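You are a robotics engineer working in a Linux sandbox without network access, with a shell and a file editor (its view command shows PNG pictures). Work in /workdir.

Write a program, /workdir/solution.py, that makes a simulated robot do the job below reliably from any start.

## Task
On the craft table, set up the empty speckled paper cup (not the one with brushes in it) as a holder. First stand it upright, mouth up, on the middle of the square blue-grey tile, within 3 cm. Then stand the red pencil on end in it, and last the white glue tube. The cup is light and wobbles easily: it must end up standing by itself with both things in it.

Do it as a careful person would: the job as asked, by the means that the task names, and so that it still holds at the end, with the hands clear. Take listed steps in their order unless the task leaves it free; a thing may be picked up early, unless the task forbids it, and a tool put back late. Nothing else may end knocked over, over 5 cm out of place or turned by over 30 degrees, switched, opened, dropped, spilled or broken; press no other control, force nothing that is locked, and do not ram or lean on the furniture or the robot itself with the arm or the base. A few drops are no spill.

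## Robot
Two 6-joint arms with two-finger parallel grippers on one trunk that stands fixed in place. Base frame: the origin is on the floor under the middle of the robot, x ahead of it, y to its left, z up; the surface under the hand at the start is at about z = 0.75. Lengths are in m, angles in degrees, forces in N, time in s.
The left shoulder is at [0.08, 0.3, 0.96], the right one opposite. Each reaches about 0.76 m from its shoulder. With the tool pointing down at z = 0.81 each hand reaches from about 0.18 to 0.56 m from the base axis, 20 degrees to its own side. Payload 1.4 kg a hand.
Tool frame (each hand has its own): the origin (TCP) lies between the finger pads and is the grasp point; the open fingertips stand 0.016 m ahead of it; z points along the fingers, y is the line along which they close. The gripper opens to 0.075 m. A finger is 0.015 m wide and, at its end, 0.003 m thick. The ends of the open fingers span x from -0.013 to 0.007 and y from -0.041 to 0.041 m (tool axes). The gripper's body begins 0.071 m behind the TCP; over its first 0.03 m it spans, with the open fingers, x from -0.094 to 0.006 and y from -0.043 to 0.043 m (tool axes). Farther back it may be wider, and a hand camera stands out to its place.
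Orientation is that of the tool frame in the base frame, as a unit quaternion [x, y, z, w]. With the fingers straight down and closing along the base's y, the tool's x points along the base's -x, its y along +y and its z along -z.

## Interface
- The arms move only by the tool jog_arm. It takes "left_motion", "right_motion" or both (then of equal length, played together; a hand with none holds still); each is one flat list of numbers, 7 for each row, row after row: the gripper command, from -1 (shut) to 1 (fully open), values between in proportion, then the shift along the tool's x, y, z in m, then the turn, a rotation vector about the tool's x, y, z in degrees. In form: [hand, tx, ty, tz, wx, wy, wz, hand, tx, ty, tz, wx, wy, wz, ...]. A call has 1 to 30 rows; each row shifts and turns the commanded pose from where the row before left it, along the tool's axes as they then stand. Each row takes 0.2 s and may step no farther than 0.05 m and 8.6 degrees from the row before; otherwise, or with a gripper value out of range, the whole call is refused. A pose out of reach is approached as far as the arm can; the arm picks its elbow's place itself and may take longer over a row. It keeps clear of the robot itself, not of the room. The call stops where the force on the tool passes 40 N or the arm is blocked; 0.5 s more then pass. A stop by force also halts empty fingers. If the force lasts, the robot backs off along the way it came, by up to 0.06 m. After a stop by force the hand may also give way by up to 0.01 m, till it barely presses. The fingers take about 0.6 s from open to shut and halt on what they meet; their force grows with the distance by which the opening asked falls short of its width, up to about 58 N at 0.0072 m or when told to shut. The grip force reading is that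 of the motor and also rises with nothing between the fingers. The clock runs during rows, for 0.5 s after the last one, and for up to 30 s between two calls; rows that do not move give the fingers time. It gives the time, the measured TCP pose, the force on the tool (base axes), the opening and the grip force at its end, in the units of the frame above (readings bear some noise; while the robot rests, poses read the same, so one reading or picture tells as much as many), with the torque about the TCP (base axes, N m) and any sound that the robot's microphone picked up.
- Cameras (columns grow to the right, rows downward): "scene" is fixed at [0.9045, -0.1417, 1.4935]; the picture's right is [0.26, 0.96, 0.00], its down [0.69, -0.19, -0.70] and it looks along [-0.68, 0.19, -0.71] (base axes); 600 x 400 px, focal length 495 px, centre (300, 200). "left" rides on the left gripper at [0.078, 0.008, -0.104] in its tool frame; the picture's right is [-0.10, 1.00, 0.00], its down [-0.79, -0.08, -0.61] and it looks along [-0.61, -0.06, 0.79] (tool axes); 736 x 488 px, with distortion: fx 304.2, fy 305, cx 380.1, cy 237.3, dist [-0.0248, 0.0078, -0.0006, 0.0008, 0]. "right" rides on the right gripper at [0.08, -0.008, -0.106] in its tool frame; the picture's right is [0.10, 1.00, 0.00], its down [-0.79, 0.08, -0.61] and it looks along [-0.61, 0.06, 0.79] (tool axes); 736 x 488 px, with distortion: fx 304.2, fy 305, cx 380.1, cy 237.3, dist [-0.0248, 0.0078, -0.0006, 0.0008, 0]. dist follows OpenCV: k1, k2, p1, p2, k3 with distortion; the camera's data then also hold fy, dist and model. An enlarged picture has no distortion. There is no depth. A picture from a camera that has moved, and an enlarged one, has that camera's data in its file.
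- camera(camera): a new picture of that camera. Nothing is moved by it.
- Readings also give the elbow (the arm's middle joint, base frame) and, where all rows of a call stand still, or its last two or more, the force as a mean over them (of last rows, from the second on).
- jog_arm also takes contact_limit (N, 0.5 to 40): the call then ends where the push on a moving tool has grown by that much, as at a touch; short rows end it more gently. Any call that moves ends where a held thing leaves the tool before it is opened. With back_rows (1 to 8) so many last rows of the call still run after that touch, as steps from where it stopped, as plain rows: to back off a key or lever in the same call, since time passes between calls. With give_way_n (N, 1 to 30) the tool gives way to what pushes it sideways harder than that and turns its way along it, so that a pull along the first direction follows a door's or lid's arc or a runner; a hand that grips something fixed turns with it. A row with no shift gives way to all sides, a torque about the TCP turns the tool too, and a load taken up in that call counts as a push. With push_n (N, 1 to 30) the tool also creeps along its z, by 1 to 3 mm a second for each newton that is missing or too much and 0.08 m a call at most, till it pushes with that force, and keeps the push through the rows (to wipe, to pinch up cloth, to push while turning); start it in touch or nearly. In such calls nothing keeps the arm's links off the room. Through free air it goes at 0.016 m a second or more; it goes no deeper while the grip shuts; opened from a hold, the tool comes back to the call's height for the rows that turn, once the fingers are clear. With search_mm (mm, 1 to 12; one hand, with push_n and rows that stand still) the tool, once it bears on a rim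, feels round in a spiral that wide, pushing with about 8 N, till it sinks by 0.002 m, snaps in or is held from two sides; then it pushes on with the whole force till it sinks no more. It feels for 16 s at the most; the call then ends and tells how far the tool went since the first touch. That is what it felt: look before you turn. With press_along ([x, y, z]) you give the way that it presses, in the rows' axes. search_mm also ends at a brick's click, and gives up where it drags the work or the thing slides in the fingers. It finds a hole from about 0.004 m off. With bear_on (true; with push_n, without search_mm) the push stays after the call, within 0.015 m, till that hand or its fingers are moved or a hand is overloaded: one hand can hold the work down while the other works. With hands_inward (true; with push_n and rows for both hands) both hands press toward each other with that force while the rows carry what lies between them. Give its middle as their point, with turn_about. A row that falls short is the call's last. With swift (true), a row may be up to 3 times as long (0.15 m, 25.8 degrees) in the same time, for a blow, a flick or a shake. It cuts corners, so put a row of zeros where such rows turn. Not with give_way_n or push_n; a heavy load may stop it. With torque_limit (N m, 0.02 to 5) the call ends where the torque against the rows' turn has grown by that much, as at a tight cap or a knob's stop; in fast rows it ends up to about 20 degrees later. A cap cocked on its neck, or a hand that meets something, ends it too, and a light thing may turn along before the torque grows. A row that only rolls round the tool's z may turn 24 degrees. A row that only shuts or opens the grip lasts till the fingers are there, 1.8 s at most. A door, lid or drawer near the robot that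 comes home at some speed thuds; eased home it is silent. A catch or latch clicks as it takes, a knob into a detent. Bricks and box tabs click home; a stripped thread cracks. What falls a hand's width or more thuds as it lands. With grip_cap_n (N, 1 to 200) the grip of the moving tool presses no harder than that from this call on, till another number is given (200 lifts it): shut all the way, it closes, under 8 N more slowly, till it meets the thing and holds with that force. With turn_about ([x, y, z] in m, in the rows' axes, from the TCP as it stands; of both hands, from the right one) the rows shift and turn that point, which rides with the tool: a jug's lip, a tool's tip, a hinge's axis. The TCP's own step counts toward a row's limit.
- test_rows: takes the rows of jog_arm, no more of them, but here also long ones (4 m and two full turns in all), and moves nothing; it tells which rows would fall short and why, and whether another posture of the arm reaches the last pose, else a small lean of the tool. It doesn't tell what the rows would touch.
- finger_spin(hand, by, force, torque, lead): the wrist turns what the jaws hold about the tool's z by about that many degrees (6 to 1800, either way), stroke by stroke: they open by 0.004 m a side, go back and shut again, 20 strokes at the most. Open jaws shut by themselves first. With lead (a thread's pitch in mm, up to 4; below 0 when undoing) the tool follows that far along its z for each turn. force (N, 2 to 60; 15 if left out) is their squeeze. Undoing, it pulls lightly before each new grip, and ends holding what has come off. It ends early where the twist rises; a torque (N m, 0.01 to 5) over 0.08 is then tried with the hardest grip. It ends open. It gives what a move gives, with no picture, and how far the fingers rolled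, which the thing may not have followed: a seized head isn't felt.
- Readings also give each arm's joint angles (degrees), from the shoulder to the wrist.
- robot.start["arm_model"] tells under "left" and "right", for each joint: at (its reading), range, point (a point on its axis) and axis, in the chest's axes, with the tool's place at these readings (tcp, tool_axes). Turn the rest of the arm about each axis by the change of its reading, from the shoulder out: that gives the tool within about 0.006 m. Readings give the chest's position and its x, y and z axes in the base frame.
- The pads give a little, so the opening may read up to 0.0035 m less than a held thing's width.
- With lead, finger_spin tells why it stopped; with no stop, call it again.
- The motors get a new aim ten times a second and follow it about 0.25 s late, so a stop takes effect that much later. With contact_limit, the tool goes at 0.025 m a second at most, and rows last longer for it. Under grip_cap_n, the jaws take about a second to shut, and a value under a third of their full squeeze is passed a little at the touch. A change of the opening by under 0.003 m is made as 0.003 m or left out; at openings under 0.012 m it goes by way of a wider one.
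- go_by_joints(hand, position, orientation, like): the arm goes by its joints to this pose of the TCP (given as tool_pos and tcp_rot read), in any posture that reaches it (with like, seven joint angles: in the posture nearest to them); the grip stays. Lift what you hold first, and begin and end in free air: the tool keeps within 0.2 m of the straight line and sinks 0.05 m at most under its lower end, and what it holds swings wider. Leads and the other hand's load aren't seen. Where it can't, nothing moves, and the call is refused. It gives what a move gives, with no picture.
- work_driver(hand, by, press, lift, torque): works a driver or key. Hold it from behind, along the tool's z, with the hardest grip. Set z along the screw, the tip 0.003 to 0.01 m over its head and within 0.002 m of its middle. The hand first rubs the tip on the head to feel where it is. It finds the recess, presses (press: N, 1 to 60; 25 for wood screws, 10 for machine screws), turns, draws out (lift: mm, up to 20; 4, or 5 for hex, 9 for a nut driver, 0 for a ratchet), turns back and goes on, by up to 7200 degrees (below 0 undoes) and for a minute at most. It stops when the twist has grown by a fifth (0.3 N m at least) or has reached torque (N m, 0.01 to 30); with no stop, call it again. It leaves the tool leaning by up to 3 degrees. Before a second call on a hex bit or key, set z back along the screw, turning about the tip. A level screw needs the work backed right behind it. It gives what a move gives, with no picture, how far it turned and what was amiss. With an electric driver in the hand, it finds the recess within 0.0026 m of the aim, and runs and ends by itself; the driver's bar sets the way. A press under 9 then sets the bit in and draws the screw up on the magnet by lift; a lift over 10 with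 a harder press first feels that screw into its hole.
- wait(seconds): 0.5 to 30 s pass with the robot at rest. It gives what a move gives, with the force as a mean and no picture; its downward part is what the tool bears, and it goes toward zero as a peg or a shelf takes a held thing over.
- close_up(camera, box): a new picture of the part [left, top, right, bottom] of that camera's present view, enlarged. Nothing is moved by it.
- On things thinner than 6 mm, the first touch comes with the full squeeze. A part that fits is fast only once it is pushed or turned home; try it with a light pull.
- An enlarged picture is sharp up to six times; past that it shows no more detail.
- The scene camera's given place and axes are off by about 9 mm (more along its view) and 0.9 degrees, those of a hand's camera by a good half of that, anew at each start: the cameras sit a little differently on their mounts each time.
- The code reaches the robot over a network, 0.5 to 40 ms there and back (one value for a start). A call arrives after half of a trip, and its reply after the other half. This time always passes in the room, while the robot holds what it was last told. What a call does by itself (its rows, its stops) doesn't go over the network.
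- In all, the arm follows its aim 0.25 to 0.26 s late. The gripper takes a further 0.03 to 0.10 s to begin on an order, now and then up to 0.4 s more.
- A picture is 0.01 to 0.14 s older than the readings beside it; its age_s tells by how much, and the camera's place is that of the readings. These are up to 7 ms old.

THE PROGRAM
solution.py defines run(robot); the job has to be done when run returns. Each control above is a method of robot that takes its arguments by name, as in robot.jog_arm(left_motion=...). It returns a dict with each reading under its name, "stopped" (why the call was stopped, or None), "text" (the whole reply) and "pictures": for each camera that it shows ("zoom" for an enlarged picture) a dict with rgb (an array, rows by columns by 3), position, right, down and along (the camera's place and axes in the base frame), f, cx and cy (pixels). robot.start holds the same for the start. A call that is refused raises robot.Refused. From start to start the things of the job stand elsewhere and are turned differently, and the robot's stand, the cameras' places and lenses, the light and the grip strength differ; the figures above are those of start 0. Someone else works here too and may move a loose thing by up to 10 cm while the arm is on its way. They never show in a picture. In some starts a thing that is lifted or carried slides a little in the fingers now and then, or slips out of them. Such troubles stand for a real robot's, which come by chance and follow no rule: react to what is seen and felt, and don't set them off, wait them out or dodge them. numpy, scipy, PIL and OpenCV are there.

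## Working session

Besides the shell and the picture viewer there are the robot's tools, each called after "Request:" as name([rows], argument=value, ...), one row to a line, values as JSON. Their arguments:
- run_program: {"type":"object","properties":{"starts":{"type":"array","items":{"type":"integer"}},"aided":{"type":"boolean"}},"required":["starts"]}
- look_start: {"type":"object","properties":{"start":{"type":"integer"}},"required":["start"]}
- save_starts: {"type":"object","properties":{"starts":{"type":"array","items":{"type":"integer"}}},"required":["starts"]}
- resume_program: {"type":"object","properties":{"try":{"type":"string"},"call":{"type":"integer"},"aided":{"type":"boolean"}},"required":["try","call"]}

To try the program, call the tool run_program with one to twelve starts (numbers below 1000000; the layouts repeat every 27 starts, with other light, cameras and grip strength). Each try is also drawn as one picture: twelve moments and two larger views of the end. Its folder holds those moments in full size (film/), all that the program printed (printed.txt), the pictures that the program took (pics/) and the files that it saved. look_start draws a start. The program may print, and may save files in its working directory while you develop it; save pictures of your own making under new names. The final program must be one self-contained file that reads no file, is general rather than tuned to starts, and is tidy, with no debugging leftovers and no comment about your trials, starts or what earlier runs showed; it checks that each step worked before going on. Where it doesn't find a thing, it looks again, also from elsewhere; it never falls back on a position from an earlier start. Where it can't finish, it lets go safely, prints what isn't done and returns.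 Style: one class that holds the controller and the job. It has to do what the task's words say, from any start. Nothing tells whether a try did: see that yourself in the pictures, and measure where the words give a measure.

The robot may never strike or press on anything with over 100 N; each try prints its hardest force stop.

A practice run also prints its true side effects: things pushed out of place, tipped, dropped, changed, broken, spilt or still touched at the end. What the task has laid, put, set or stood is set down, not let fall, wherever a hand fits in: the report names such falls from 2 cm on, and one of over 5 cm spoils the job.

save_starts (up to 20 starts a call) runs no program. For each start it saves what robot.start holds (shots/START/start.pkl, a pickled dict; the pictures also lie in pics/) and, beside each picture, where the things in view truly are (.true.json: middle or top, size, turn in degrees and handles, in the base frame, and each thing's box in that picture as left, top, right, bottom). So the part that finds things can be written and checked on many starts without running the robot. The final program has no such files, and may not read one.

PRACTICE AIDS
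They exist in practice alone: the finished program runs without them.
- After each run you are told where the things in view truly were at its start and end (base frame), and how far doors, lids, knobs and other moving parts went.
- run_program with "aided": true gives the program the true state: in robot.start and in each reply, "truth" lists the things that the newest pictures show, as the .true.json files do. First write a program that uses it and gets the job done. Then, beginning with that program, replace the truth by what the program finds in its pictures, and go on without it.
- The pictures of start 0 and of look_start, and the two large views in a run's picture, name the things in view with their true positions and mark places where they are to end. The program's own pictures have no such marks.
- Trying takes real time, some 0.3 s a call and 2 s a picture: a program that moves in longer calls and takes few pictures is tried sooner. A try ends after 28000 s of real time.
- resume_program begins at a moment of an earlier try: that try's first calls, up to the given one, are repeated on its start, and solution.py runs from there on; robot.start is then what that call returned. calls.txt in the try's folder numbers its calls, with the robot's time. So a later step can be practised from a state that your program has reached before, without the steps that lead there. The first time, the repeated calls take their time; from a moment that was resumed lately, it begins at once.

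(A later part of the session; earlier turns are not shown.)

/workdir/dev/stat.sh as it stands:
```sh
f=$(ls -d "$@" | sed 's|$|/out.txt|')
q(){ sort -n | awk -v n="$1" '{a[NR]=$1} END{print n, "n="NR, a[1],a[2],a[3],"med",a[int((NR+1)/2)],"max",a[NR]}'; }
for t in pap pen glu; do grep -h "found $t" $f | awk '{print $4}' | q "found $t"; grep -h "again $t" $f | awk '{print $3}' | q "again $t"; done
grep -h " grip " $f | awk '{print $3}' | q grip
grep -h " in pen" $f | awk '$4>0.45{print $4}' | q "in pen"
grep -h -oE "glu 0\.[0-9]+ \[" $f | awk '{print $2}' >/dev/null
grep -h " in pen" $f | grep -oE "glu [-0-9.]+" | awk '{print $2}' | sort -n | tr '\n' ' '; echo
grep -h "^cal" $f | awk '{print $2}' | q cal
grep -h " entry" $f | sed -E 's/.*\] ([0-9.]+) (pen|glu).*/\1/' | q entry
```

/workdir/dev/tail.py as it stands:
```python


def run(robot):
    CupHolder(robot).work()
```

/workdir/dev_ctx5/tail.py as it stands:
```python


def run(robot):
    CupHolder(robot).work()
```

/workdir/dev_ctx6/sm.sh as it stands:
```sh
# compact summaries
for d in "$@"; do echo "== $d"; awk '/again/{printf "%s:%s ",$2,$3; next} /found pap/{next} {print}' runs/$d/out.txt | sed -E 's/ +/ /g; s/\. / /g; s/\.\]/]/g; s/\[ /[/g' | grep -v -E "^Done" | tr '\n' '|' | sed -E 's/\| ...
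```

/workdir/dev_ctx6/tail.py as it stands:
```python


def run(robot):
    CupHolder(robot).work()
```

Request:
run_program(starts=[452,489,405,481,453,423,446,432,491,477], aided=true)

```text
start 452: the program ran to its end; ended at 501 s after 246 calls; force stops 0; side effects: none; picture: runs/037_start452/film.png
truly, at the start (base frame, m): paper cup middle [0.602, 0.068, 0.806], turned -90.0 degrees; work tile top [0.408, 0.058, 0.756], turned 85.0 degrees; pencil middle [0.471, 0.214, 0.754], turned -2.0 degrees; glue tube middle [0.441, -0.097, 0.756], turned -86.0 degrees; mobile phone middle [0.377, -0.299, 0.755], turned -83.0 degrees; phone side button middle [0.412, -0.334, 0.755], slid to -0.0 (shut 0.0, open 0.001); unpainted bear middle [0.371, 0.31, 0.754], turned -75.0 degrees; unpainted heart middle [0.434, 0.35, 0.754], turned -80.0 degrees; clay cat charm middle [0.46, -0.24, 0.757], turned -90.0 degrees; unpainted bear middle [0.351, 0.38, 0.754], turned -110.0 degrees; yellow swivel ring middle [0.455, -0.217, 0.752], turned to -0.0 degrees (shut -100.0, open 100.0); unpainted heart middle [0.449, 0.416, 0.754], turned -125.0 degrees; bear key charm middle [0.446, -0.167, 0.754], turned -90.0 degrees; star key clasp middle [0.4, -0.449, 0.752], turned -90.0 degrees; pink clasp gate middle [0.393, -0.458, 0.752], turned to -0.0 degrees (shut 0.0, open 28.0); pink swivel ring middle [0.412, -0.472, 0.752], turned to -0.0 degrees (shut 0.0, open 360.0)
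truly, at the end (base frame, m): paper cup middle [0.413, 0.062, 0.812], turned -98.0 degrees; pencil middle [0.44, 0.054, 0.845], turned -34.0 degrees; glue tube middle [0.421, 0.067, 0.813], turned -52.0 degrees; mobile phone middle [0.377, -0.299, 0.755], turned -83.0 degrees; unpainted bear middle [0.371, 0.31, 0.754], turned -75.0 degrees; phone side button middle [0.412, -0.334, 0.755], slid to -0.0 (shut 0.0, open 0.001); unpainted heart middle [0.434, 0.35, 0.754], turned -80.0 degrees; clay cat charm middle [0.46, -0.24, 0.757], turned -90.0 degrees; unpainted bear middle [0.351, 0.38, 0.754], turned -110.0 degrees; yellow swivel ring middle [0.455, -0.217, 0.752], turned to -0.0 degrees (shut -100.0, open 100.0); unpainted heart middle [0.449, 0.416, 0.754], turned -125.0 degrees; bear key charm middle [0.446, -0.167, 0.754], turned -90.0 degrees; glue cap middle [0.438, 0.08, 0.859], turned -52.0 degrees; star key clasp middle [0.4, -0.449, 0.752], turned -90.0 degrees; pink clasp gate middle [0.393, -0.458, 0.752], turned to -0.0 degrees (shut 0.0, open 28.0); pink swivel ring middle [0.412, -0.472, 0.752], turned to -0.0 degrees (shut 0.0, open 360.0)
truly, parts that move: phone side button slides from 0 (shut) to 1 (open) mm: -0 at the start, -0 to -0 on the way, -0 at the end; yellow swivel ring turns from -100 (shut) to 100 (open) degrees: -0 at the start, -0 to -0 on the way, -0 at the end; pink clasp gate turns from 0 (shut) to 28 (open) degrees: -0 at the start, -0 to -0 on the way, -0 at the end; pink swivel ring turns from 0 (shut) to 360 (open) degrees: -0 at the start, -0 to -0 on the way, -0 at the end; blue clasp gate turns from 0 (shut) to 28 (open) degrees: -0 at the start, -0 to -0 on the way, -0 at the end; blue swivel ring turns from 0 (shut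) to 360 (open) degrees: -0 at the start, -0 to -0 on the way, -0 at the end; case snap tab turns from 0 (shut) to 25 (open) degrees: -0 at the start, -0 to -0 on the way, -0 at the end; case lid turns from 0 (shut) to 136 (open) degrees: 136.2 at the start, 136.2 to 136.2 on the way, 136.2 at the end

start 489: the program ran to its end; ended at 571 s after 264 calls; force stops 0; side effects: none; picture: runs/037_start489/film.png
truly, at the start (base frame, m): paper cup middle [0.602, 0.018, 0.806], turned -90.0 degrees; work tile top [0.351, -0.002, 0.756], turned 3.0 degrees; pencil middle [0.543, 0.159, 0.754], turned -159.0 degrees; glue tube middle [0.441, -0.147, 0.756], turned -86.0 degrees; mobile phone middle [0.377, -0.349, 0.755], turned -83.0 degrees; unpainted heart middle [0.434, 0.3, 0.754], turned -80.0 degrees; clay cat charm middle [0.46, -0.29, 0.757], turned -90.0 degrees; unpainted bear middle [0.371, 0.26, 0.754], turned -75.0 degrees; unpainted bear middle [0.351, 0.33, 0.754], turned -110.0 degrees; yellow swivel ring middle [0.455, -0.267, 0.752], turned to -0.0 degrees (shut -100.0, open 100.0); unpainted heart middle [0.449, 0.366, 0.754], turned -125.0 degrees; bear key charm middle [0.446, -0.217, 0.754], turned -90.0 degrees; acrylic clay roller middle [0.41, 0.443, 0.762], turned -87.0 degrees; clay star bead middle [0.462, -0.166, 0.754], turned -91.0 degrees; findings case middle [0.566, -0.289, 0.758], turned -15.0 degrees; glue cap middle [0.492, -0.144, 0.759], turned -86.0 degrees
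truly, at the end (base frame, m): paper cup middle [0.355, -0.007, 0.812], turned -102.0 degrees; work tile top [0.351, -0.002, 0.756], turned 3.0 degrees; pencil middle [0.374, -0.026, 0.845], turned -43.0 degrees; glue tube middle [0.362, 0.0, 0.813], turned -71.0 degrees; unpainted bear middle [0.371, 0.26, 0.754], turned -75.0 degrees; unpainted bear middle [0.351, 0.33, 0.754], turned -110.0 degrees; mobile phone middle [0.377, -0.349, 0.755], turned -83.0 degrees; clay cat charm middle [0.46, -0.29, 0.757], turned -90.0 degrees; unpainted heart middle [0.434, 0.3, 0.754], turned -80.0 degrees; yellow swivel ring middle [0.455, -0.267, 0.752], turned to -0.0 degrees (shut -100.0, open 100.0); bear key charm middle [0.446, -0.217, 0.754], turned -90.0 degrees; unpainted heart middle [0.449, 0.366, 0.754], turned -125.0 degrees; acrylic clay roller middle [0.41, 0.443, 0.762], turned -87.0 degrees; clay star bead middle [0.462, -0.166, 0.754], turned -91.0 degrees; case snap tab middle [0.57, -0.202, 0.817], turned to -0.0 degrees (shut 0.0, open 25.0); findings case middle [0.566, -0.289, 0.758], turned -15.0 degrees
truly, parts that move: yellow swivel ring turns from -100 (shut) to 100 (open) degrees: -0 at the start, -0 to -0 on the way, -0 at the end; blue clasp gate turns from 0 (shut) to 28 (open) degrees: -0 at the start, -0 to -0 on the way, -0 at the end; blue swivel ring turns from 0 (shut) to 360 (open) degrees: -0 at the start, -0 to -0 on the way, -0 at the end; case snap tab turns from 0 (shut) to 25 (open) degrees: -0 at the start, -0 to -0 on the way, -0 at the end; case lid turns from 0 (shut) to 136 (open) degrees: 136.2 at the start, 136.2 to 136.2 on the way, 136.2 at the end; pliers handle turns from 0 (shut) to 34 (open) degrees: -0 at the start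, -0 to -0 on the way, -0 at the end; box flap turns from 178 (shut) to 0 (open) degrees: -0 at the start, -0 to -0 on the way, -0 at the end; pink swivel ring turns from 0 (shut) to 360 (open) degrees: -0 at the start, -0 to -0 on the way, -0 at the end

start 405: the program ran to its end; ended at 595 s after 271 calls; force stops 0; side effects: none; picture: runs/037_start405/film.png
truly, at the start (base frame, m): paper cup middle [0.552, 0.018, 0.806], turned -90.0 degrees; work tile top [0.305, 0.085, 0.756], turned 94.0 degrees; pencil middle [0.509, 0.137, 0.754], turned 155.0 degrees; glue tube middle [0.391, -0.147, 0.756], turned -86.0 degrees; clay cat charm middle [0.41, -0.29, 0.757], turned -90.0 degrees; unpainted heart middle [0.384, 0.3, 0.754], turned -80.0 degrees; yellow swivel ring middle [0.405, -0.267, 0.752], turned to -0.0 degrees (shut -100.0, open 100.0); unpainted heart middle [0.399, 0.366, 0.754], turned -125.0 degrees; bear key charm middle [0.396, -0.217, 0.754], turned -90.0 degrees; mobile phone middle [0.327, -0.349, 0.755], turned -83.0 degrees; phone side button middle [0.362, -0.384, 0.755], slid to -0.0 (shut 0.0, open 0.001); unpainted bear middle [0.321, 0.26, 0.754], turned -75.0 degrees; unpainted bear middle [0.301, 0.33, 0.754], turned -110.0 degrees; case snap tab middle [0.52, -0.202, 0.817], turned to -0.0 degrees (shut 0.0, open 25.0); findings case middle [0.516, -0.289, 0.758], turned -15.0 degrees; case lid middle [0.533, -0.226, 0.786], turned to 136.2 degrees (shut 0.0, open 136.0)
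truly, at the end (base frame, m): paper cup middle [0.306, 0.084, 0.812], turned -98.0 degrees; pencil middle [0.322, 0.061, 0.845], turned 128.0 degrees; glue tube middle [0.309, 0.086, 0.811], turned -60.0 degrees; clay cat charm middle [0.41, -0.29, 0.757], turned -90.0 degrees; unpainted heart middle [0.384, 0.3, 0.754], turned -80.0 degrees; yellow swivel ring middle [0.405, -0.267, 0.752], turned to -0.0 degrees (shut -100.0, open 100.0); unpainted bear middle [0.321, 0.26, 0.754], turned -75.0 degrees; bear key charm middle [0.396, -0.217, 0.754], turned -90.0 degrees; mobile phone middle [0.327, -0.349, 0.755], turned -83.0 degrees; unpainted heart middle [0.399, 0.366, 0.754], turned -125.0 degrees; unpainted bear middle [0.301, 0.33, 0.754], turned -110.0 degrees; case snap tab middle [0.52, -0.202, 0.817], turned to -0.0 degrees (shut 0.0, open 25.0); phone side button middle [0.362, -0.384, 0.755], slid to -0.0 (shut 0.0, open 0.001); glue cap middle [0.33, 0.099, 0.854], turned -60.0 degrees; case lid middle [0.533, -0.226, 0.786], turned to 136.2 degrees (shut 0.0, open 136.0); clay star bead middle [0.412, -0.167, 0.754], turned -93.0 degrees
truly, parts that move: yellow swivel ring turns from -100 (shut) to 100 (open) degrees: -0 at the start, -0 to -0 on the way, -0 at the end; phone side button slides from 0 (shut) to 1 (open) mm: -0 at the start, -0 to -0 on the way, -0 at the end; case snap tab turns from 0 (shut) to 25 (open) degrees: -0 at the start, -0 to -0 on the way, -0 at the end; case lid turns from 0 (shut) to 136 (open) degrees: 136.2 at the start, 136.2 to 136.2 on the way, 136.2 at the end; blue clasp gate turns from 0 (shut) to 28 (open) degrees: -0 at the start, -0 to -0 on the way, -0 at the end; blue swivel ring turns from 0 (shut)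 to 360 (open) degrees: -0 at the start, -0 to -0 on the way, -0 at the end; pliers handle turns from 0 (shut) to 34 (open) degrees: -0 at the start, -0 to -0 on the way, -0 at the end; box flap turns from 178 (shut) to 0 (open) degrees: -0 at the start, -0 to -0 on the way, -0 at the end

start 481: the program ran to its end; ended at 524 s after 240 calls; force stops 0; side effects: none; picture: runs/037_start481/film.png
truly, at the start (base frame, m): paper cup middle [0.652, -0.032, 0.806], turned -90.0 degrees; work tile top [0.426, -0.015, 0.756], turned -43.0 degrees; pencil middle [0.616, 0.147, 0.754], turned 9.0 degrees; glue tube middle [0.491, -0.197, 0.756], turned -86.0 degrees; unpainted bear middle [0.401, 0.28, 0.754], turned -110.0 degrees; unpainted bear middle [0.421, 0.21, 0.754], turned -75.0 degrees; acrylic clay roller middle [0.46, 0.393, 0.762], turned -87.0 degrees; mobile phone middle [0.427, -0.399, 0.755], turned -83.0 degrees; unpainted heart middle [0.484, 0.25, 0.754], turned -80.0 degrees; bear key charm middle [0.496, -0.267, 0.754], turned -90.0 degrees; unpainted heart middle [0.499, 0.316, 0.754], turned -125.0 degrees; yellow swivel ring middle [0.505, -0.317, 0.752], turned to -0.0 degrees (shut -100.0, open 100.0); clay cat charm middle [0.51, -0.34, 0.757], turned -90.0 degrees; clay star bead middle [0.512, -0.216, 0.754], turned -91.0 degrees; glue cap middle [0.542, -0.194, 0.759], turned -86.0 degrees; star key clasp middle [0.511, -0.152, 0.752], turned -90.0 degrees
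truly, at the end (base frame, m): paper cup middle [0.428, -0.015, 0.812], turned -94.0 degrees; work tile top [0.426, -0.015, 0.756], turned -43.0 degrees; pencil middle [0.443, -0.038, 0.845], turned 113.0 degrees; glue tube middle [0.435, -0.007, 0.813], turned -53.0 degrees; unpainted bear middle [0.401, 0.28, 0.754], turned -110.0 degrees; unpainted bear middle [0.421, 0.21, 0.754], turned -75.0 degrees; acrylic clay roller middle [0.46, 0.393, 0.762], turned -87.0 degrees; mobile phone middle [0.427, -0.399, 0.755], turned -83.0 degrees; unpainted heart middle [0.484, 0.25, 0.754], turned -80.0 degrees; bear key charm middle [0.496, -0.267, 0.754], turned -90.0 degrees; unpainted heart middle [0.499, 0.316, 0.754], turned -125.0 degrees; yellow swivel ring middle [0.505, -0.317, 0.752], turned to -0.0 degrees (shut -100.0, open 100.0); clay cat charm middle [0.51, -0.34, 0.757], turned -90.0 degrees; clay star bead middle [0.512, -0.216, 0.754], turned -91.0 degrees; star key clasp middle [0.511, -0.152, 0.752], turned -90.0 degrees; case snap tab middle [0.62, -0.252, 0.817], turned to -0.0 degrees (shut 0.0, open 25.0)
truly, parts that move: yellow swivel ring turns from -100 (shut) to 100 (open) degrees: -0 at the start, -0 to -0 on the way, -0 at the end; blue clasp gate turns from 0 (shut) to 28 (open) degrees: -0 at the start, -0 to -0 on the way, -0 at the end; blue swivel ring turns from 0 (shut) to 360 (open) degrees: -0 at the start, -0 to -0 on the way, -0 at the end; case snap tab turns from 0 (shut) to 25 (open) degrees: -0 at the start, -0 to -0 on the way, -0 at the end; case lid turns from 0 (shut) to 136 (open) degrees: 136.2 at the start, 136.2 to 136.2 on the way, 136.2 at the end; box flap turns from 178 (shut) to 0 (open) degrees: -0 at the start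, -0 to -0 on the way, -0 at the end; pliers handle turns from 0 (shut) to 34 (open) degrees: -0 at the start, -0 to -0 on the way, -0 at the end; chain link turns from -100 (shut) to 100 (open) degrees: -0.1 at the start, -0.1 to -0.1 on the way, -0.1 at the end

start 453: the program ran to its end; ended at 433 s after 207 calls; force stops 0; side effects: none; picture: runs/037_start453/film.png
truly, at the start (base frame, m): paper cup middle [0.652, 0.018, 0.806], turned -90.0 degrees; work tile top [0.429, 0.043, 0.756], turned -159.0 degrees; pencil middle [0.498, 0.182, 0.754], turned 163.0 degrees; glue tube middle [0.491, -0.147, 0.756], turned -86.0 degrees; unpainted bear middle [0.401, 0.33, 0.754], turned -110.0 degrees; unpainted bear middle [0.421, 0.26, 0.754], turned -75.0 degrees; mobile phone middle [0.427, -0.349, 0.755], turned -83.0 degrees; unpainted heart middle [0.484, 0.3, 0.754], turned -80.0 degrees; clay cat charm middle [0.51, -0.29, 0.757], turned -90.0 degrees; yellow swivel ring middle [0.505, -0.267, 0.752], turned to -0.0 degrees (shut -100.0, open 100.0); unpainted heart middle [0.499, 0.366, 0.754], turned -125.0 degrees; bear key charm middle [0.496, -0.217, 0.754], turned -90.0 degrees; acrylic clay roller middle [0.46, 0.443, 0.762], turned -87.0 degrees; clay star bead middle [0.512, -0.166, 0.754], turned -91.0 degrees; star key clasp middle [0.45, -0.499, 0.752], turned -90.0 degrees; glue cap middle [0.542, -0.144, 0.759], turned -86.0 degrees
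truly, at the end (base frame, m): paper cup middle [0.433, 0.044, 0.812], turned -95.0 degrees; work tile top [0.429, 0.043, 0.756], turned -159.0 degrees; pencil middle [0.454, 0.025, 0.845], turned 125.0 degrees; glue tube middle [0.435, 0.048, 0.811], turned -46.0 degrees; unpainted bear middle [0.401, 0.33, 0.754], turned -110.0 degrees; unpainted bear middle [0.421, 0.26, 0.754], turned -75.0 degrees; mobile phone middle [0.427, -0.349, 0.755], turned -83.0 degrees; unpainted heart middle [0.484, 0.3, 0.754], turned -80.0 degrees; clay cat charm middle [0.51, -0.29, 0.757], turned -90.0 degrees; yellow swivel ring middle [0.505, -0.267, 0.752], turned to -0.0 degrees (shut -100.0, open 100.0); unpainted heart middle [0.499, 0.366, 0.754], turned -125.0 degrees; bear key charm middle [0.496, -0.217, 0.754], turned -90.0 degrees; acrylic clay roller middle [0.46, 0.443, 0.762], turned -87.0 degrees; glue cap middle [0.452, 0.067, 0.854], turned -46.0 degrees; clay star bead middle [0.512, -0.166, 0.754], turned -91.0 degrees; case snap tab middle [0.62, -0.202, 0.817], turned to -0.0 degrees (shut 0.0, open 25.0)
truly, parts that move: yellow swivel ring turns from -100 (shut) to 100 (open) degrees: -0 at the start, -0 to -0 on the way, -0 at the end; blue clasp gate turns from 0 (shut) to 28 (open) degrees: -0 at the start, -0 to -0 on the way, -0 at the end; blue swivel ring turns from 0 (shut) to 360 (open) degrees: -0 at the start, -0 to -0 on the way, -0 at the end; case snap tab turns from 0 (shut) to 25 (open) degrees: -0 at the start, -0 to -0 on the way, -0 at the end; box flap turns from 178 (shut) to 0 (open) degrees: -0 at the start, -0 to -0 on the way, -0 at the end; pliers handle turns from 0 (shut) to 34 (open) degrees: -0 at the start, -0 to -0 on the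 way, -0 at the end; case lid turns from 0 (shut) to 136 (open) degrees: 136.2 at the start, 136.2 to 136.2 on the way, 136.2 at the end; chain link turns from -100 (shut) to 100 (open) degrees: -0.1 at the start, -0.1 to -0.1 on the way, -0.1 at the end

start 423: the program ran to its end; ended at 469 s after 226 calls; force stops 0; side effects: none; picture: runs/037_start423/film.png
truly, at the start (base frame, m): paper cup middle [0.552, 0.018, 0.806], turned -90.0 degrees; work tile top [0.347, 0.013, 0.756], turned -3.0 degrees; pencil middle [0.522, 0.23, 0.754], turned 17.0 degrees; glue tube middle [0.391, -0.147, 0.756], turned -86.0 degrees; clay cat charm middle [0.41, -0.29, 0.757], turned -90.0 degrees; unpainted heart middle [0.384, 0.3, 0.754], turned -80.0 degrees; yellow swivel ring middle [0.405, -0.267, 0.752], turned to -0.0 degrees (shut -100.0, open 100.0); unpainted heart middle [0.399, 0.366, 0.754], turned -125.0 degrees; mobile phone middle [0.327, -0.349, 0.755], turned -83.0 degrees; phone side button middle [0.362, -0.384, 0.755], slid to -0.0 (shut 0.0, open 0.001); unpainted bear middle [0.321, 0.26, 0.754], turned -75.0 degrees; bear key charm middle [0.396, -0.217, 0.754], turned -90.0 degrees; unpainted bear middle [0.301, 0.33, 0.754], turned -110.0 degrees; case snap tab middle [0.52, -0.202, 0.817], turned to -0.0 degrees (shut 0.0, open 25.0); findings case middle [0.516, -0.289, 0.758], turned -15.0 degrees; jump ring middle [0.523, -0.309, 0.752], turned -30.0 degrees
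truly, at the end (base frame, m): paper cup middle [0.352, 0.012, 0.812], turned -103.0 degrees; work tile top [0.347, 0.013, 0.756], turned -3.0 degrees; pencil middle [0.371, -0.007, 0.846], turned -41.0 degrees; glue tube middle [0.355, 0.016, 0.811], turned -64.0 degrees; clay cat charm middle [0.41, -0.29, 0.757], turned -90.0 degrees; unpainted heart middle [0.384, 0.3, 0.754], turned -80.0 degrees; yellow swivel ring middle [0.405, -0.267, 0.752], turned to -0.0 degrees (shut -100.0, open 100.0); unpainted bear middle [0.321, 0.26, 0.754], turned -75.0 degrees; unpainted heart middle [0.399, 0.366, 0.754], turned -125.0 degrees; mobile phone middle [0.327, -0.349, 0.755], turned -83.0 degrees; bear key charm middle [0.396, -0.217, 0.754], turned -90.0 degrees; case snap tab middle [0.52, -0.202, 0.817], turned to -0.0 degrees (shut 0.0, open 25.0); unpainted bear middle [0.301, 0.33, 0.754], turned -110.0 degrees; phone side button middle [0.362, -0.384, 0.755], slid to -0.0 (shut 0.0, open 0.001); case lid middle [0.533, -0.226, 0.786], turned to 136.2 degrees (shut 0.0, open 136.0); findings case middle [0.516, -0.289, 0.758], turned -15.0 degrees
truly, parts that move: yellow swivel ring turns from -100 (shut) to 100 (open) degrees: -0 at the start, -0 to -0 on the way, -0 at the end; phone side button slides from 0 (shut) to 1 (open) mm: -0 at the start, -0 to -0 on the way, -0 at the end; case snap tab turns from 0 (shut) to 25 (open) degrees: -0 at the start, -0 to -0 on the way, -0 at the end; blue clasp gate turns from 0 (shut) to 28 (open) degrees: -0 at the start, -0 to -0 on the way, -0 at the end; blue swivel ring turns from 0 (shut) to 360 (open) degrees: -0 at the start, -0 to -0 on the way, -0 at the end; case lid turns from 0 (shut) to 136 (open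) degrees: 136.2 at the start, 136.2 to 136.2 on the way, 136.2 at the end; box flap turns from 178 (shut) to 0 (open) degrees: -0 at the start, -0 to -0 on the way, -0 at the end; pliers handle turns from 0 (shut) to 34 (open) degrees: -0 at the start, -0 to -0 on the way, -0 at the end

start 446: the program ran to its end; ended at 450 s after 209 calls; force stops 0; side effects: none; picture: runs/037_start446/film.png
truly, at the start (base frame, m): paper cup middle [0.602, 0.068, 0.806], turned -90.0 degrees; work tile top [0.375, 0.043, 0.756], turned 1.0 degrees; pencil middle [0.377, 0.214, 0.754], turned -6.0 degrees; glue tube middle [0.441, -0.097, 0.756], turned -86.0 degrees; mobile phone middle [0.377, -0.299, 0.755], turned -83.0 degrees; phone side button middle [0.412, -0.334, 0.755], slid to -0.0 (shut 0.0, open 0.001); unpainted bear middle [0.371, 0.31, 0.754], turned -75.0 degrees; unpainted heart middle [0.434, 0.35, 0.754], turned -80.0 degrees; clay cat charm middle [0.46, -0.24, 0.757], turned -90.0 degrees; unpainted bear middle [0.351, 0.38, 0.754], turned -110.0 degrees; yellow swivel ring middle [0.455, -0.217, 0.752], turned to -0.0 degrees (shut -100.0, open 100.0); unpainted heart middle [0.449, 0.416, 0.754], turned -125.0 degrees; bear key charm middle [0.446, -0.167, 0.754], turned -90.0 degrees; star key clasp middle [0.4, -0.449, 0.752], turned -90.0 degrees; pink clasp gate middle [0.393, -0.458, 0.752], turned to -0.0 degrees (shut 0.0, open 28.0); pink swivel ring middle [0.412, -0.472, 0.752], turned to -0.0 degrees (shut 0.0, open 360.0)
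truly, at the end (base frame, m): paper cup middle [0.378, 0.043, 0.812], turned -97.0 degrees; work tile top [0.375, 0.043, 0.756], turned 1.0 degrees; pencil middle [0.402, 0.029, 0.845], turned -37.0 degrees; glue tube middle [0.38, 0.047, 0.811], turned -47.0 degrees; mobile phone middle [0.377, -0.299, 0.755], turned -83.0 degrees; unpainted bear middle [0.371, 0.31, 0.754], turned -75.0 degrees; phone side button middle [0.412, -0.334, 0.755], slid to -0.0 (shut 0.0, open 0.001); unpainted heart middle [0.434, 0.35, 0.754], turned -80.0 degrees; unpainted bear middle [0.351, 0.38, 0.754], turned -110.0 degrees; clay cat charm middle [0.46, -0.24, 0.757], turned -90.0 degrees; yellow swivel ring middle [0.455, -0.217, 0.752], turned to -0.0 degrees (shut -100.0, open 100.0); unpainted heart middle [0.449, 0.416, 0.754], turned -125.0 degrees; bear key charm middle [0.446, -0.167, 0.754], turned -90.0 degrees; star key clasp middle [0.4, -0.449, 0.752], turned -90.0 degrees; pink clasp gate middle [0.393, -0.458, 0.752], turned to -0.0 degrees (shut 0.0, open 28.0); glue cap middle [0.398, 0.064, 0.854], turned -47.0 degrees
truly, parts that move: phone side button slides from 0 (shut) to 1 (open) mm: -0 at the start, -0 to -0 on the way, -0 at the end; yellow swivel ring turns from -100 (shut) to 100 (open) degrees: -0 at the start, -0 to -0 on the way, -0 at the end; pink clasp gate turns from 0 (shut) to 28 (open) degrees: -0 at the start, -0 to -0 on the way, -0 at the end; pink swivel ring turns from 0 (shut) to 360 (open) degrees: -0 at the start, -0 to -0 on the way, -0 at the end; blue clasp gate turns from 0 (shut) to 28 (open) degrees: -0 at the start, -0 to -0 on the way, -0 at the end; blue swivel ring turns from 0 (shut) to 360 (open) degrees: -0 at the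 start, -0 to -0 on the way, -0 at the end; case snap tab turns from 0 (shut) to 25 (open) degrees: -0 at the start, -0 to -0 on the way, -0 at the end; case lid turns from 0 (shut) to 136 (open) degrees: 136.2 at the start, 136.2 to 136.2 on the way, 136.2 at the end

start 432: the program ran to its end; ended at 600 s after 279 calls; force stops 0; side effects: none; picture: runs/037_start432/film.png
truly, at the start (base frame, m): paper cup middle [0.552, 0.018, 0.806], turned -90.0 degrees; work tile top [0.305, 0.085, 0.756], turned 94.0 degrees; pencil middle [0.509, 0.137, 0.754], turned 155.0 degrees; glue tube middle [0.391, -0.147, 0.756], turned -86.0 degrees; clay cat charm middle [0.41, -0.29, 0.757], turned -90.0 degrees; unpainted heart middle [0.384, 0.3, 0.754], turned -80.0 degrees; yellow swivel ring middle [0.405, -0.267, 0.752], turned to -0.0 degrees (shut -100.0, open 100.0); unpainted heart middle [0.399, 0.366, 0.754], turned -125.0 degrees; bear key charm middle [0.396, -0.217, 0.754], turned -90.0 degrees; mobile phone middle [0.327, -0.349, 0.755], turned -83.0 degrees; unpainted bear middle [0.321, 0.26, 0.754], turned -75.0 degrees; phone side button middle [0.362, -0.384, 0.755], slid to -0.0 (shut 0.0, open 0.001); unpainted bear middle [0.301, 0.33, 0.754], turned -110.0 degrees; case snap tab middle [0.52, -0.202, 0.817], turned to -0.0 degrees (shut 0.0, open 25.0); findings case middle [0.516, -0.289, 0.758], turned -15.0 degrees; case lid middle [0.533, -0.226, 0.786], turned to 136.2 degrees (shut 0.0, open 136.0)
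truly, at the end (base frame, m): paper cup middle [0.306, 0.082, 0.812], turned -96.0 degrees; work tile top [0.305, 0.085, 0.756], turned 94.0 degrees; pencil middle [0.332, 0.076, 0.844], turned -175.0 degrees; glue tube middle [0.309, 0.086, 0.811], turned -62.0 degrees; clay cat charm middle [0.41, -0.29, 0.757], turned -90.0 degrees; unpainted heart middle [0.384, 0.3, 0.754], turned -80.0 degrees; yellow swivel ring middle [0.405, -0.267, 0.752], turned to -0.0 degrees (shut -100.0, open 100.0); unpainted bear middle [0.321, 0.26, 0.754], turned -75.0 degrees; mobile phone middle [0.327, -0.349, 0.755], turned -83.0 degrees; unpainted heart middle [0.399, 0.366, 0.754], turned -125.0 degrees; unpainted bear middle [0.301, 0.33, 0.754], turned -110.0 degrees; bear key charm middle [0.396, -0.217, 0.754], turned -90.0 degrees; phone side button middle [0.362, -0.384, 0.755], slid to -0.0 (shut 0.0, open 0.001); case snap tab middle [0.52, -0.202, 0.817], turned to -0.0 degrees (shut 0.0, open 25.0); glue cap middle [0.331, 0.098, 0.854], turned -62.0 degrees; case lid middle [0.533, -0.226, 0.786], turned to 136.2 degrees (shut 0.0, open 136.0)
truly, parts that move: yellow swivel ring turns from -100 (shut) to 100 (open) degrees: -0 at the start, -0 to -0 on the way, -0 at the end; phone side button slides from 0 (shut) to 1 (open) mm: -0 at the start, -0 to -0 on the way, -0 at the end; case snap tab turns from 0 (shut) to 25 (open) degrees: -0 at the start, -0 to -0 on the way, -0 at the end; case lid turns from 0 (shut) to 136 (open) degrees: 136.2 at the start, 136.2 to 136.2 on the way, 136.2 at the end; blue clasp gate turns from 0 (shut) to 28 (open) degrees: -0 at the start, -0 to -0 on the way, -0 at the end; blue swivel ring turns from 0 (shut) to 360 (open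) degrees: -0 at the start, -0 to -0 on the way, -0 at the end; box flap turns from 178 (shut) to 0 (open) degrees: -0 at the start, -0 to -0 on the way, -0 at the end; pliers handle turns from 0 (shut) to 34 (open) degrees: -0 at the start, -0 to -0 on the way, -0 at the end

start 491: the program ran to its end; ended at 460 s after 213 calls; force stops 0; side effects: none; picture: runs/037_start491/film.png
truly, at the start (base frame, m): paper cup middle [0.602, 0.018, 0.806], turned -90.0 degrees; work tile top [0.362, -0.014, 0.756], turned -82.0 degrees; pencil middle [0.555, 0.244, 0.754], turned 100.0 degrees; glue tube middle [0.441, -0.147, 0.756], turned -86.0 degrees; mobile phone middle [0.377, -0.349, 0.755], turned -83.0 degrees; unpainted bear middle [0.371, 0.26, 0.754], turned -75.0 degrees; unpainted heart middle [0.434, 0.3, 0.754], turned -80.0 degrees; clay cat charm middle [0.46, -0.29, 0.757], turned -90.0 degrees; unpainted bear middle [0.351, 0.33, 0.754], turned -110.0 degrees; yellow swivel ring middle [0.455, -0.267, 0.752], turned to -0.0 degrees (shut -100.0, open 100.0); unpainted heart middle [0.449, 0.366, 0.754], turned -125.0 degrees; bear key charm middle [0.446, -0.217, 0.754], turned -90.0 degrees; acrylic clay roller middle [0.41, 0.443, 0.762], turned -87.0 degrees; clay star bead middle [0.462, -0.166, 0.754], turned -91.0 degrees; case snap tab middle [0.57, -0.202, 0.817], turned to -0.0 degrees (shut 0.0, open 25.0); findings case middle [0.566, -0.289, 0.758], turned -15.0 degrees
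truly, at the end (base frame, m): paper cup middle [0.367, -0.015, 0.812], turned -102.0 degrees; work tile top [0.362, -0.014, 0.756], turned -82.0 degrees; pencil middle [0.372, -0.041, 0.844], turned 102.0 degrees; glue tube middle [0.368, -0.009, 0.811], turned -60.0 degrees; unpainted bear middle [0.371, 0.26, 0.754], turned -75.0 degrees; mobile phone middle [0.377, -0.349, 0.755], turned -83.0 degrees; unpainted bear middle [0.351, 0.33, 0.754], turned -110.0 degrees; unpainted heart middle [0.434, 0.3, 0.754], turned -80.0 degrees; clay cat charm middle [0.46, -0.29, 0.757], turned -90.0 degrees; yellow swivel ring middle [0.455, -0.267, 0.752], turned to -0.0 degrees (shut -100.0, open 100.0); bear key charm middle [0.446, -0.217, 0.754], turned -90.0 degrees; unpainted heart middle [0.449, 0.366, 0.754], turned -125.0 degrees; acrylic clay roller middle [0.41, 0.443, 0.762], turned -87.0 degrees; clay star bead middle [0.462, -0.166, 0.754], turned -91.0 degrees; case snap tab middle [0.57, -0.202, 0.817], turned to -0.0 degrees (shut 0.0, open 25.0); findings case middle [0.566, -0.289, 0.758], turned -15.0 degrees
truly, parts that move: yellow swivel ring turns from -100 (shut) to 100 (open) degrees: -0 at the start, -0 to -0 on the way, -0 at the end; case snap tab turns from 0 (shut) to 25 (open) degrees: -0 at the start, -0 to -0 on the way, -0 at the end; blue clasp gate turns from 0 (shut) to 28 (open) degrees: -0 at the start, -0 to -0 on the way, -0 at the end; blue swivel ring turns from 0 (shut) to 360 (open) degrees: -0 at the start, -0 to -0 on the way, -0 at the end; case lid turns from 0 (shut) to 136 (open) degrees: 136.2 at the start, 136.2 to 136.2 on the way, 136.2 at the end; box flap turns from 178 (shut) to 0 (open) degrees: -0 at the start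, -0 to -0 on the way, -0 at the end; pliers handle turns from 0 (shut) to 34 (open) degrees: -0 at the start, -0 to -0 on the way, -0 at the end; pink swivel ring turns from 0 (shut) to 360 (open) degrees: -0 at the start, -0 to -0 on the way, -0 at the end

start 477: the program ran to its end; ended at 547 s after 267 calls; force stops 0; side effects: none; picture: runs/037_start477/film.png
truly, at the start (base frame, m): paper cup middle [0.552, 0.018, 0.806], turned -90.0 degrees; work tile top [0.347, 0.013, 0.756], turned -3.0 degrees; pencil middle [0.522, 0.23, 0.754], turned 17.0 degrees; glue tube middle [0.391, -0.147, 0.756], turned -86.0 degrees; clay cat charm middle [0.41, -0.29, 0.757], turned -90.0 degrees; unpainted heart middle [0.384, 0.3, 0.754], turned -80.0 degrees; yellow swivel ring middle [0.405, -0.267, 0.752], turned to -0.0 degrees (shut -100.0, open 100.0); unpainted heart middle [0.399, 0.366, 0.754], turned -125.0 degrees; mobile phone middle [0.327, -0.349, 0.755], turned -83.0 degrees; phone side button middle [0.362, -0.384, 0.755], slid to -0.0 (shut 0.0, open 0.001); unpainted bear middle [0.321, 0.26, 0.754], turned -75.0 degrees; bear key charm middle [0.396, -0.217, 0.754], turned -90.0 degrees; unpainted bear middle [0.301, 0.33, 0.754], turned -110.0 degrees; case snap tab middle [0.52, -0.202, 0.817], turned to -0.0 degrees (shut 0.0, open 25.0); findings case middle [0.516, -0.289, 0.758], turned -15.0 degrees; jump ring middle [0.523, -0.309, 0.752], turned -30.0 degrees
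truly, at the end (base frame, m): paper cup middle [0.35, 0.01, 0.812], turned -100.0 degrees; work tile top [0.347, 0.013, 0.756], turned -3.0 degrees; pencil middle [0.369, -0.01, 0.845], turned -49.0 degrees; glue tube middle [0.357, 0.021, 0.814], turned -62.0 degrees; unpainted heart middle [0.384, 0.3, 0.754], turned -80.0 degrees; clay cat charm middle [0.41, -0.29, 0.757], turned -90.0 degrees; yellow swivel ring middle [0.405, -0.267, 0.752], turned to -0.0 degrees (shut -100.0, open 100.0); unpainted bear middle [0.321, 0.26, 0.754], turned -75.0 degrees; unpainted heart middle [0.399, 0.366, 0.754], turned -125.0 degrees; unpainted bear middle [0.301, 0.33, 0.754], turned -110.0 degrees; mobile phone middle [0.327, -0.349, 0.755], turned -83.0 degrees; case snap tab middle [0.52, -0.202, 0.817], turned to -0.0 degrees (shut 0.0, open 25.0); bear key charm middle [0.396, -0.217, 0.754], turned -90.0 degrees; phone side button middle [0.362, -0.384, 0.755], slid to -0.0 (shut 0.0, open 0.001); case lid middle [0.533, -0.226, 0.786], turned to 136.2 degrees (shut 0.0, open 136.0); findings case middle [0.516, -0.289, 0.758], turned -15.0 degrees
truly, parts that move: yellow swivel ring turns from -100 (shut) to 100 (open) degrees: -0 at the start, -0 to -0 on the way, -0 at the end; phone side button slides from 0 (shut) to 1 (open) mm: -0 at the start, -0 to -0 on the way, -0 at the end; case snap tab turns from 0 (shut) to 25 (open) degrees: -0 at the start, -0 to -0 on the way, -0 at the end; blue clasp gate turns from 0 (shut) to 28 (open) degrees: -0 at the start, -0 to -0 on the way, -0 at the end; blue swivel ring turns from 0 (shut) to 360 (open) degrees: -0 at the start, -0 to -0 on the way, -0 at the end; case lid turns from 0 (shut) to 136 (open) degrees: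 136.2 at the start, 136.2 to 136.2 on the way, 136.2 at the end; box flap turns from 178 (shut) to 0 (open) degrees: -0 at the start, -0 to -0 on the way, -0 at the end; pliers handle turns from 0 (shut) to 34 (open) degrees: -0 at the start, -0 to -0 on the way, -0 at the end
```

```bash
cd /workdir; grep -H -E "Trouble|Not done|Traceback" runs/037_*/out.txt | cut -c6-150; bash dev/stat.sh runs/037_*; for s in 452 489 405 481 453 423 446 432 491 477; do echo -n "$s: "; grep -A1 Trouble runs/037_start$s/out.txt | grep found | cut -c1-40| tr '\n' '|'; grep -E " grip " runs/037_start$s/out.txt | sed -E 's/ +/ /g; s/\. / /g; s/\.\]/]/g; s/\[ /[/g; s/ [0-9]+ grip//' | tr '\n' '|'; echo; done
```

```text
037_start405/out.txt:Trouble: the pencil is no longer where it was.
037_start432/out.txt:Trouble: the right arm did not get where it was sent (stopped in row 6 (right hand): the held thing left the tool; the comma
037_start452/out.txt:Trouble: the right arm did not get where it was sent (stopped in row 12 (left hand): the held thing left the tool; the comma
037_start477/out.txt:Trouble: the right arm did not get where it was sent (stopped in row 5 (right hand): the held thing left the tool; the comma
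037_start489/out.txt:Trouble: the pencil is no longer where it was.
found pap n=45 0.56 0.57 0.57 med 0.67 max 0.73
again pap n=40 0.44 0.45 0.46 med 0.55 max 0.80
found pen n=19 0.85 0.90 0.90 med 0.91 max 0.93
again pen n=35 0.86 0.87 0.88 med 0.92 max 0.95
found glu n=22 0.53 0.54 0.54 med 0.56 max 0.61
again glu n=44 0.60 0.60 0.61 med 0.66 max 0.76
grip n=32 0.42 0.43 0.44 med 0.57 max 0.90
in pen n=22 0.72 0.73 0.75 med 0.84 max 0.87
0.27 0.28 0.55 0.57 0.62 0.62 0.63 0.64 0.66 0.67 0.67 0.69 
cal n=10 0.39 0.46 0.46 med 0.59 max 0.92
entry n=20 0.0 0.0 0.0 med 0.0 max 8.5
452: 28 found pap 0.67 [413  60 812] [-1  0  | 0.52 [1 1 -3 2 -0 -1 -1] [-4 -3 1]| 0.80 [0 6 -2 0 -0 -1 -1] [-2 -3 10]| 0.52 [-1 -1 2 -0 -0 1 0] [-3 0 5]|
489: 28 found pap 0.67 [355  -2 812] [0 2 0] | 0.60 [-2 2 2 -0 -4 -1 1] [0 0 -1]| 0.78 [-0 -1 4 -0 -2 2 6] [3 -1 7]| 0.43 [-0 -2 -0 -0 -1 1 -4] [-1 -1 2]|
405: 31 found pap 0.68 [310  82 812] [ 0 -1  | 0.61 [1 2 -1 1 -3 -0 -0] [0 0 -1]| 0.90 [-0 0 -0 -0 0 -0 3] [-1 2 -5]| 0.44 [0 -1 -0 -1 4 0 3] [-1 1 5]|
481:  0.57 [-2 1 3 0 0 -1 0] [-2 -1 1]| 0.86 [-0 3 1 -0 1 -0 -2] [-1 -2 -5]| 0.47 [-0 1 -1 0 1 -2 -1] [0 0 3]|
453:  0.57 [1 1 -1 1 -1 -0 -1] [-3 -2 1]| 0.86 [0 2 -1 0 -3 0 -2] [-3 -2 -3]| 0.46 [0 -1 -2 -0 -2 0 -2] [-2 -2 3]|
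423:  0.53 [1 2 -0 2 -2 -0 -1] [-3 0 -2]| 0.85 [-0 4 0 0 -0 0 4] [1 0 7]| 0.49 [1 -3 -1 -0 -1 0 2] [-3 2 5]|
446:  0.48 [-1 2 1 -0 -6 -1 -3] [-3 -2 -2]| 0.80 [-0 4 2 -0 -8 1 2] [-1 -3 7]| 0.85 [0 0 0 0 1 -0 -0] [1 -3 8]| 0.46 [0 -3 -0 -1 -2 -0 2] [-2 0 4]|
432: 50 found pap 0.69 [309  83 812] [0 0 0] | 0.58 [-0 2 1 0 -3 -1 -2] [0 3 -1]| 0.80 [-0 -2 2 -0 -2 1 2] [0 3 -2]| 0.42 [-1 -3 -1 -0 -4 2 -4] [-1 1 3]|
491:  0.56 [-1 1 1 -0 1 1 1] [-2 -2 0]| 0.79 [-1 -5 3 0 -6 2 2] [0 -2 -4]| 0.84 [-0 -1 1 -0 0 0 1] [1 -1 -4]| 0.48 [-1 -1 0 0 -4 -0 -3] [1 -2 2]|
477: 48 found pap 0.60 [353  10 812] [-1  0  | 0.62 [0 1 0 1 -4 -1 -0] [-1 -1 0]| 0.86 [-0 -1 2 -0 -0 0 8] [3 1 3]| 0.49 [0 -3 2 -1 2 1 -11] [-4 -3 -7]|
```

```bash
cd /workdir; cat dev/p[0-9].py dev/tail.py > solution.py; awk 'length>120' solution.py; python3 -m pyflakes solution.py 2>&1 | head; md5sum solution.py; wc -l solution.py; grep -n -E "open\(|pickle|truth|import " solution.py
```

```text
python3.13: No module named pyflakes
4388741f2c84ca632d99e26f3e8612e7  solution.py
1409 solution.py
8:from collections import namedtuple
9:from types import SimpleNamespace
11:import cv2
12:import numpy as np
13:from scipy import ndimage
14:from scipy.optimize import least_squares
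15:from scipy.spatial.transform import Rotation
```

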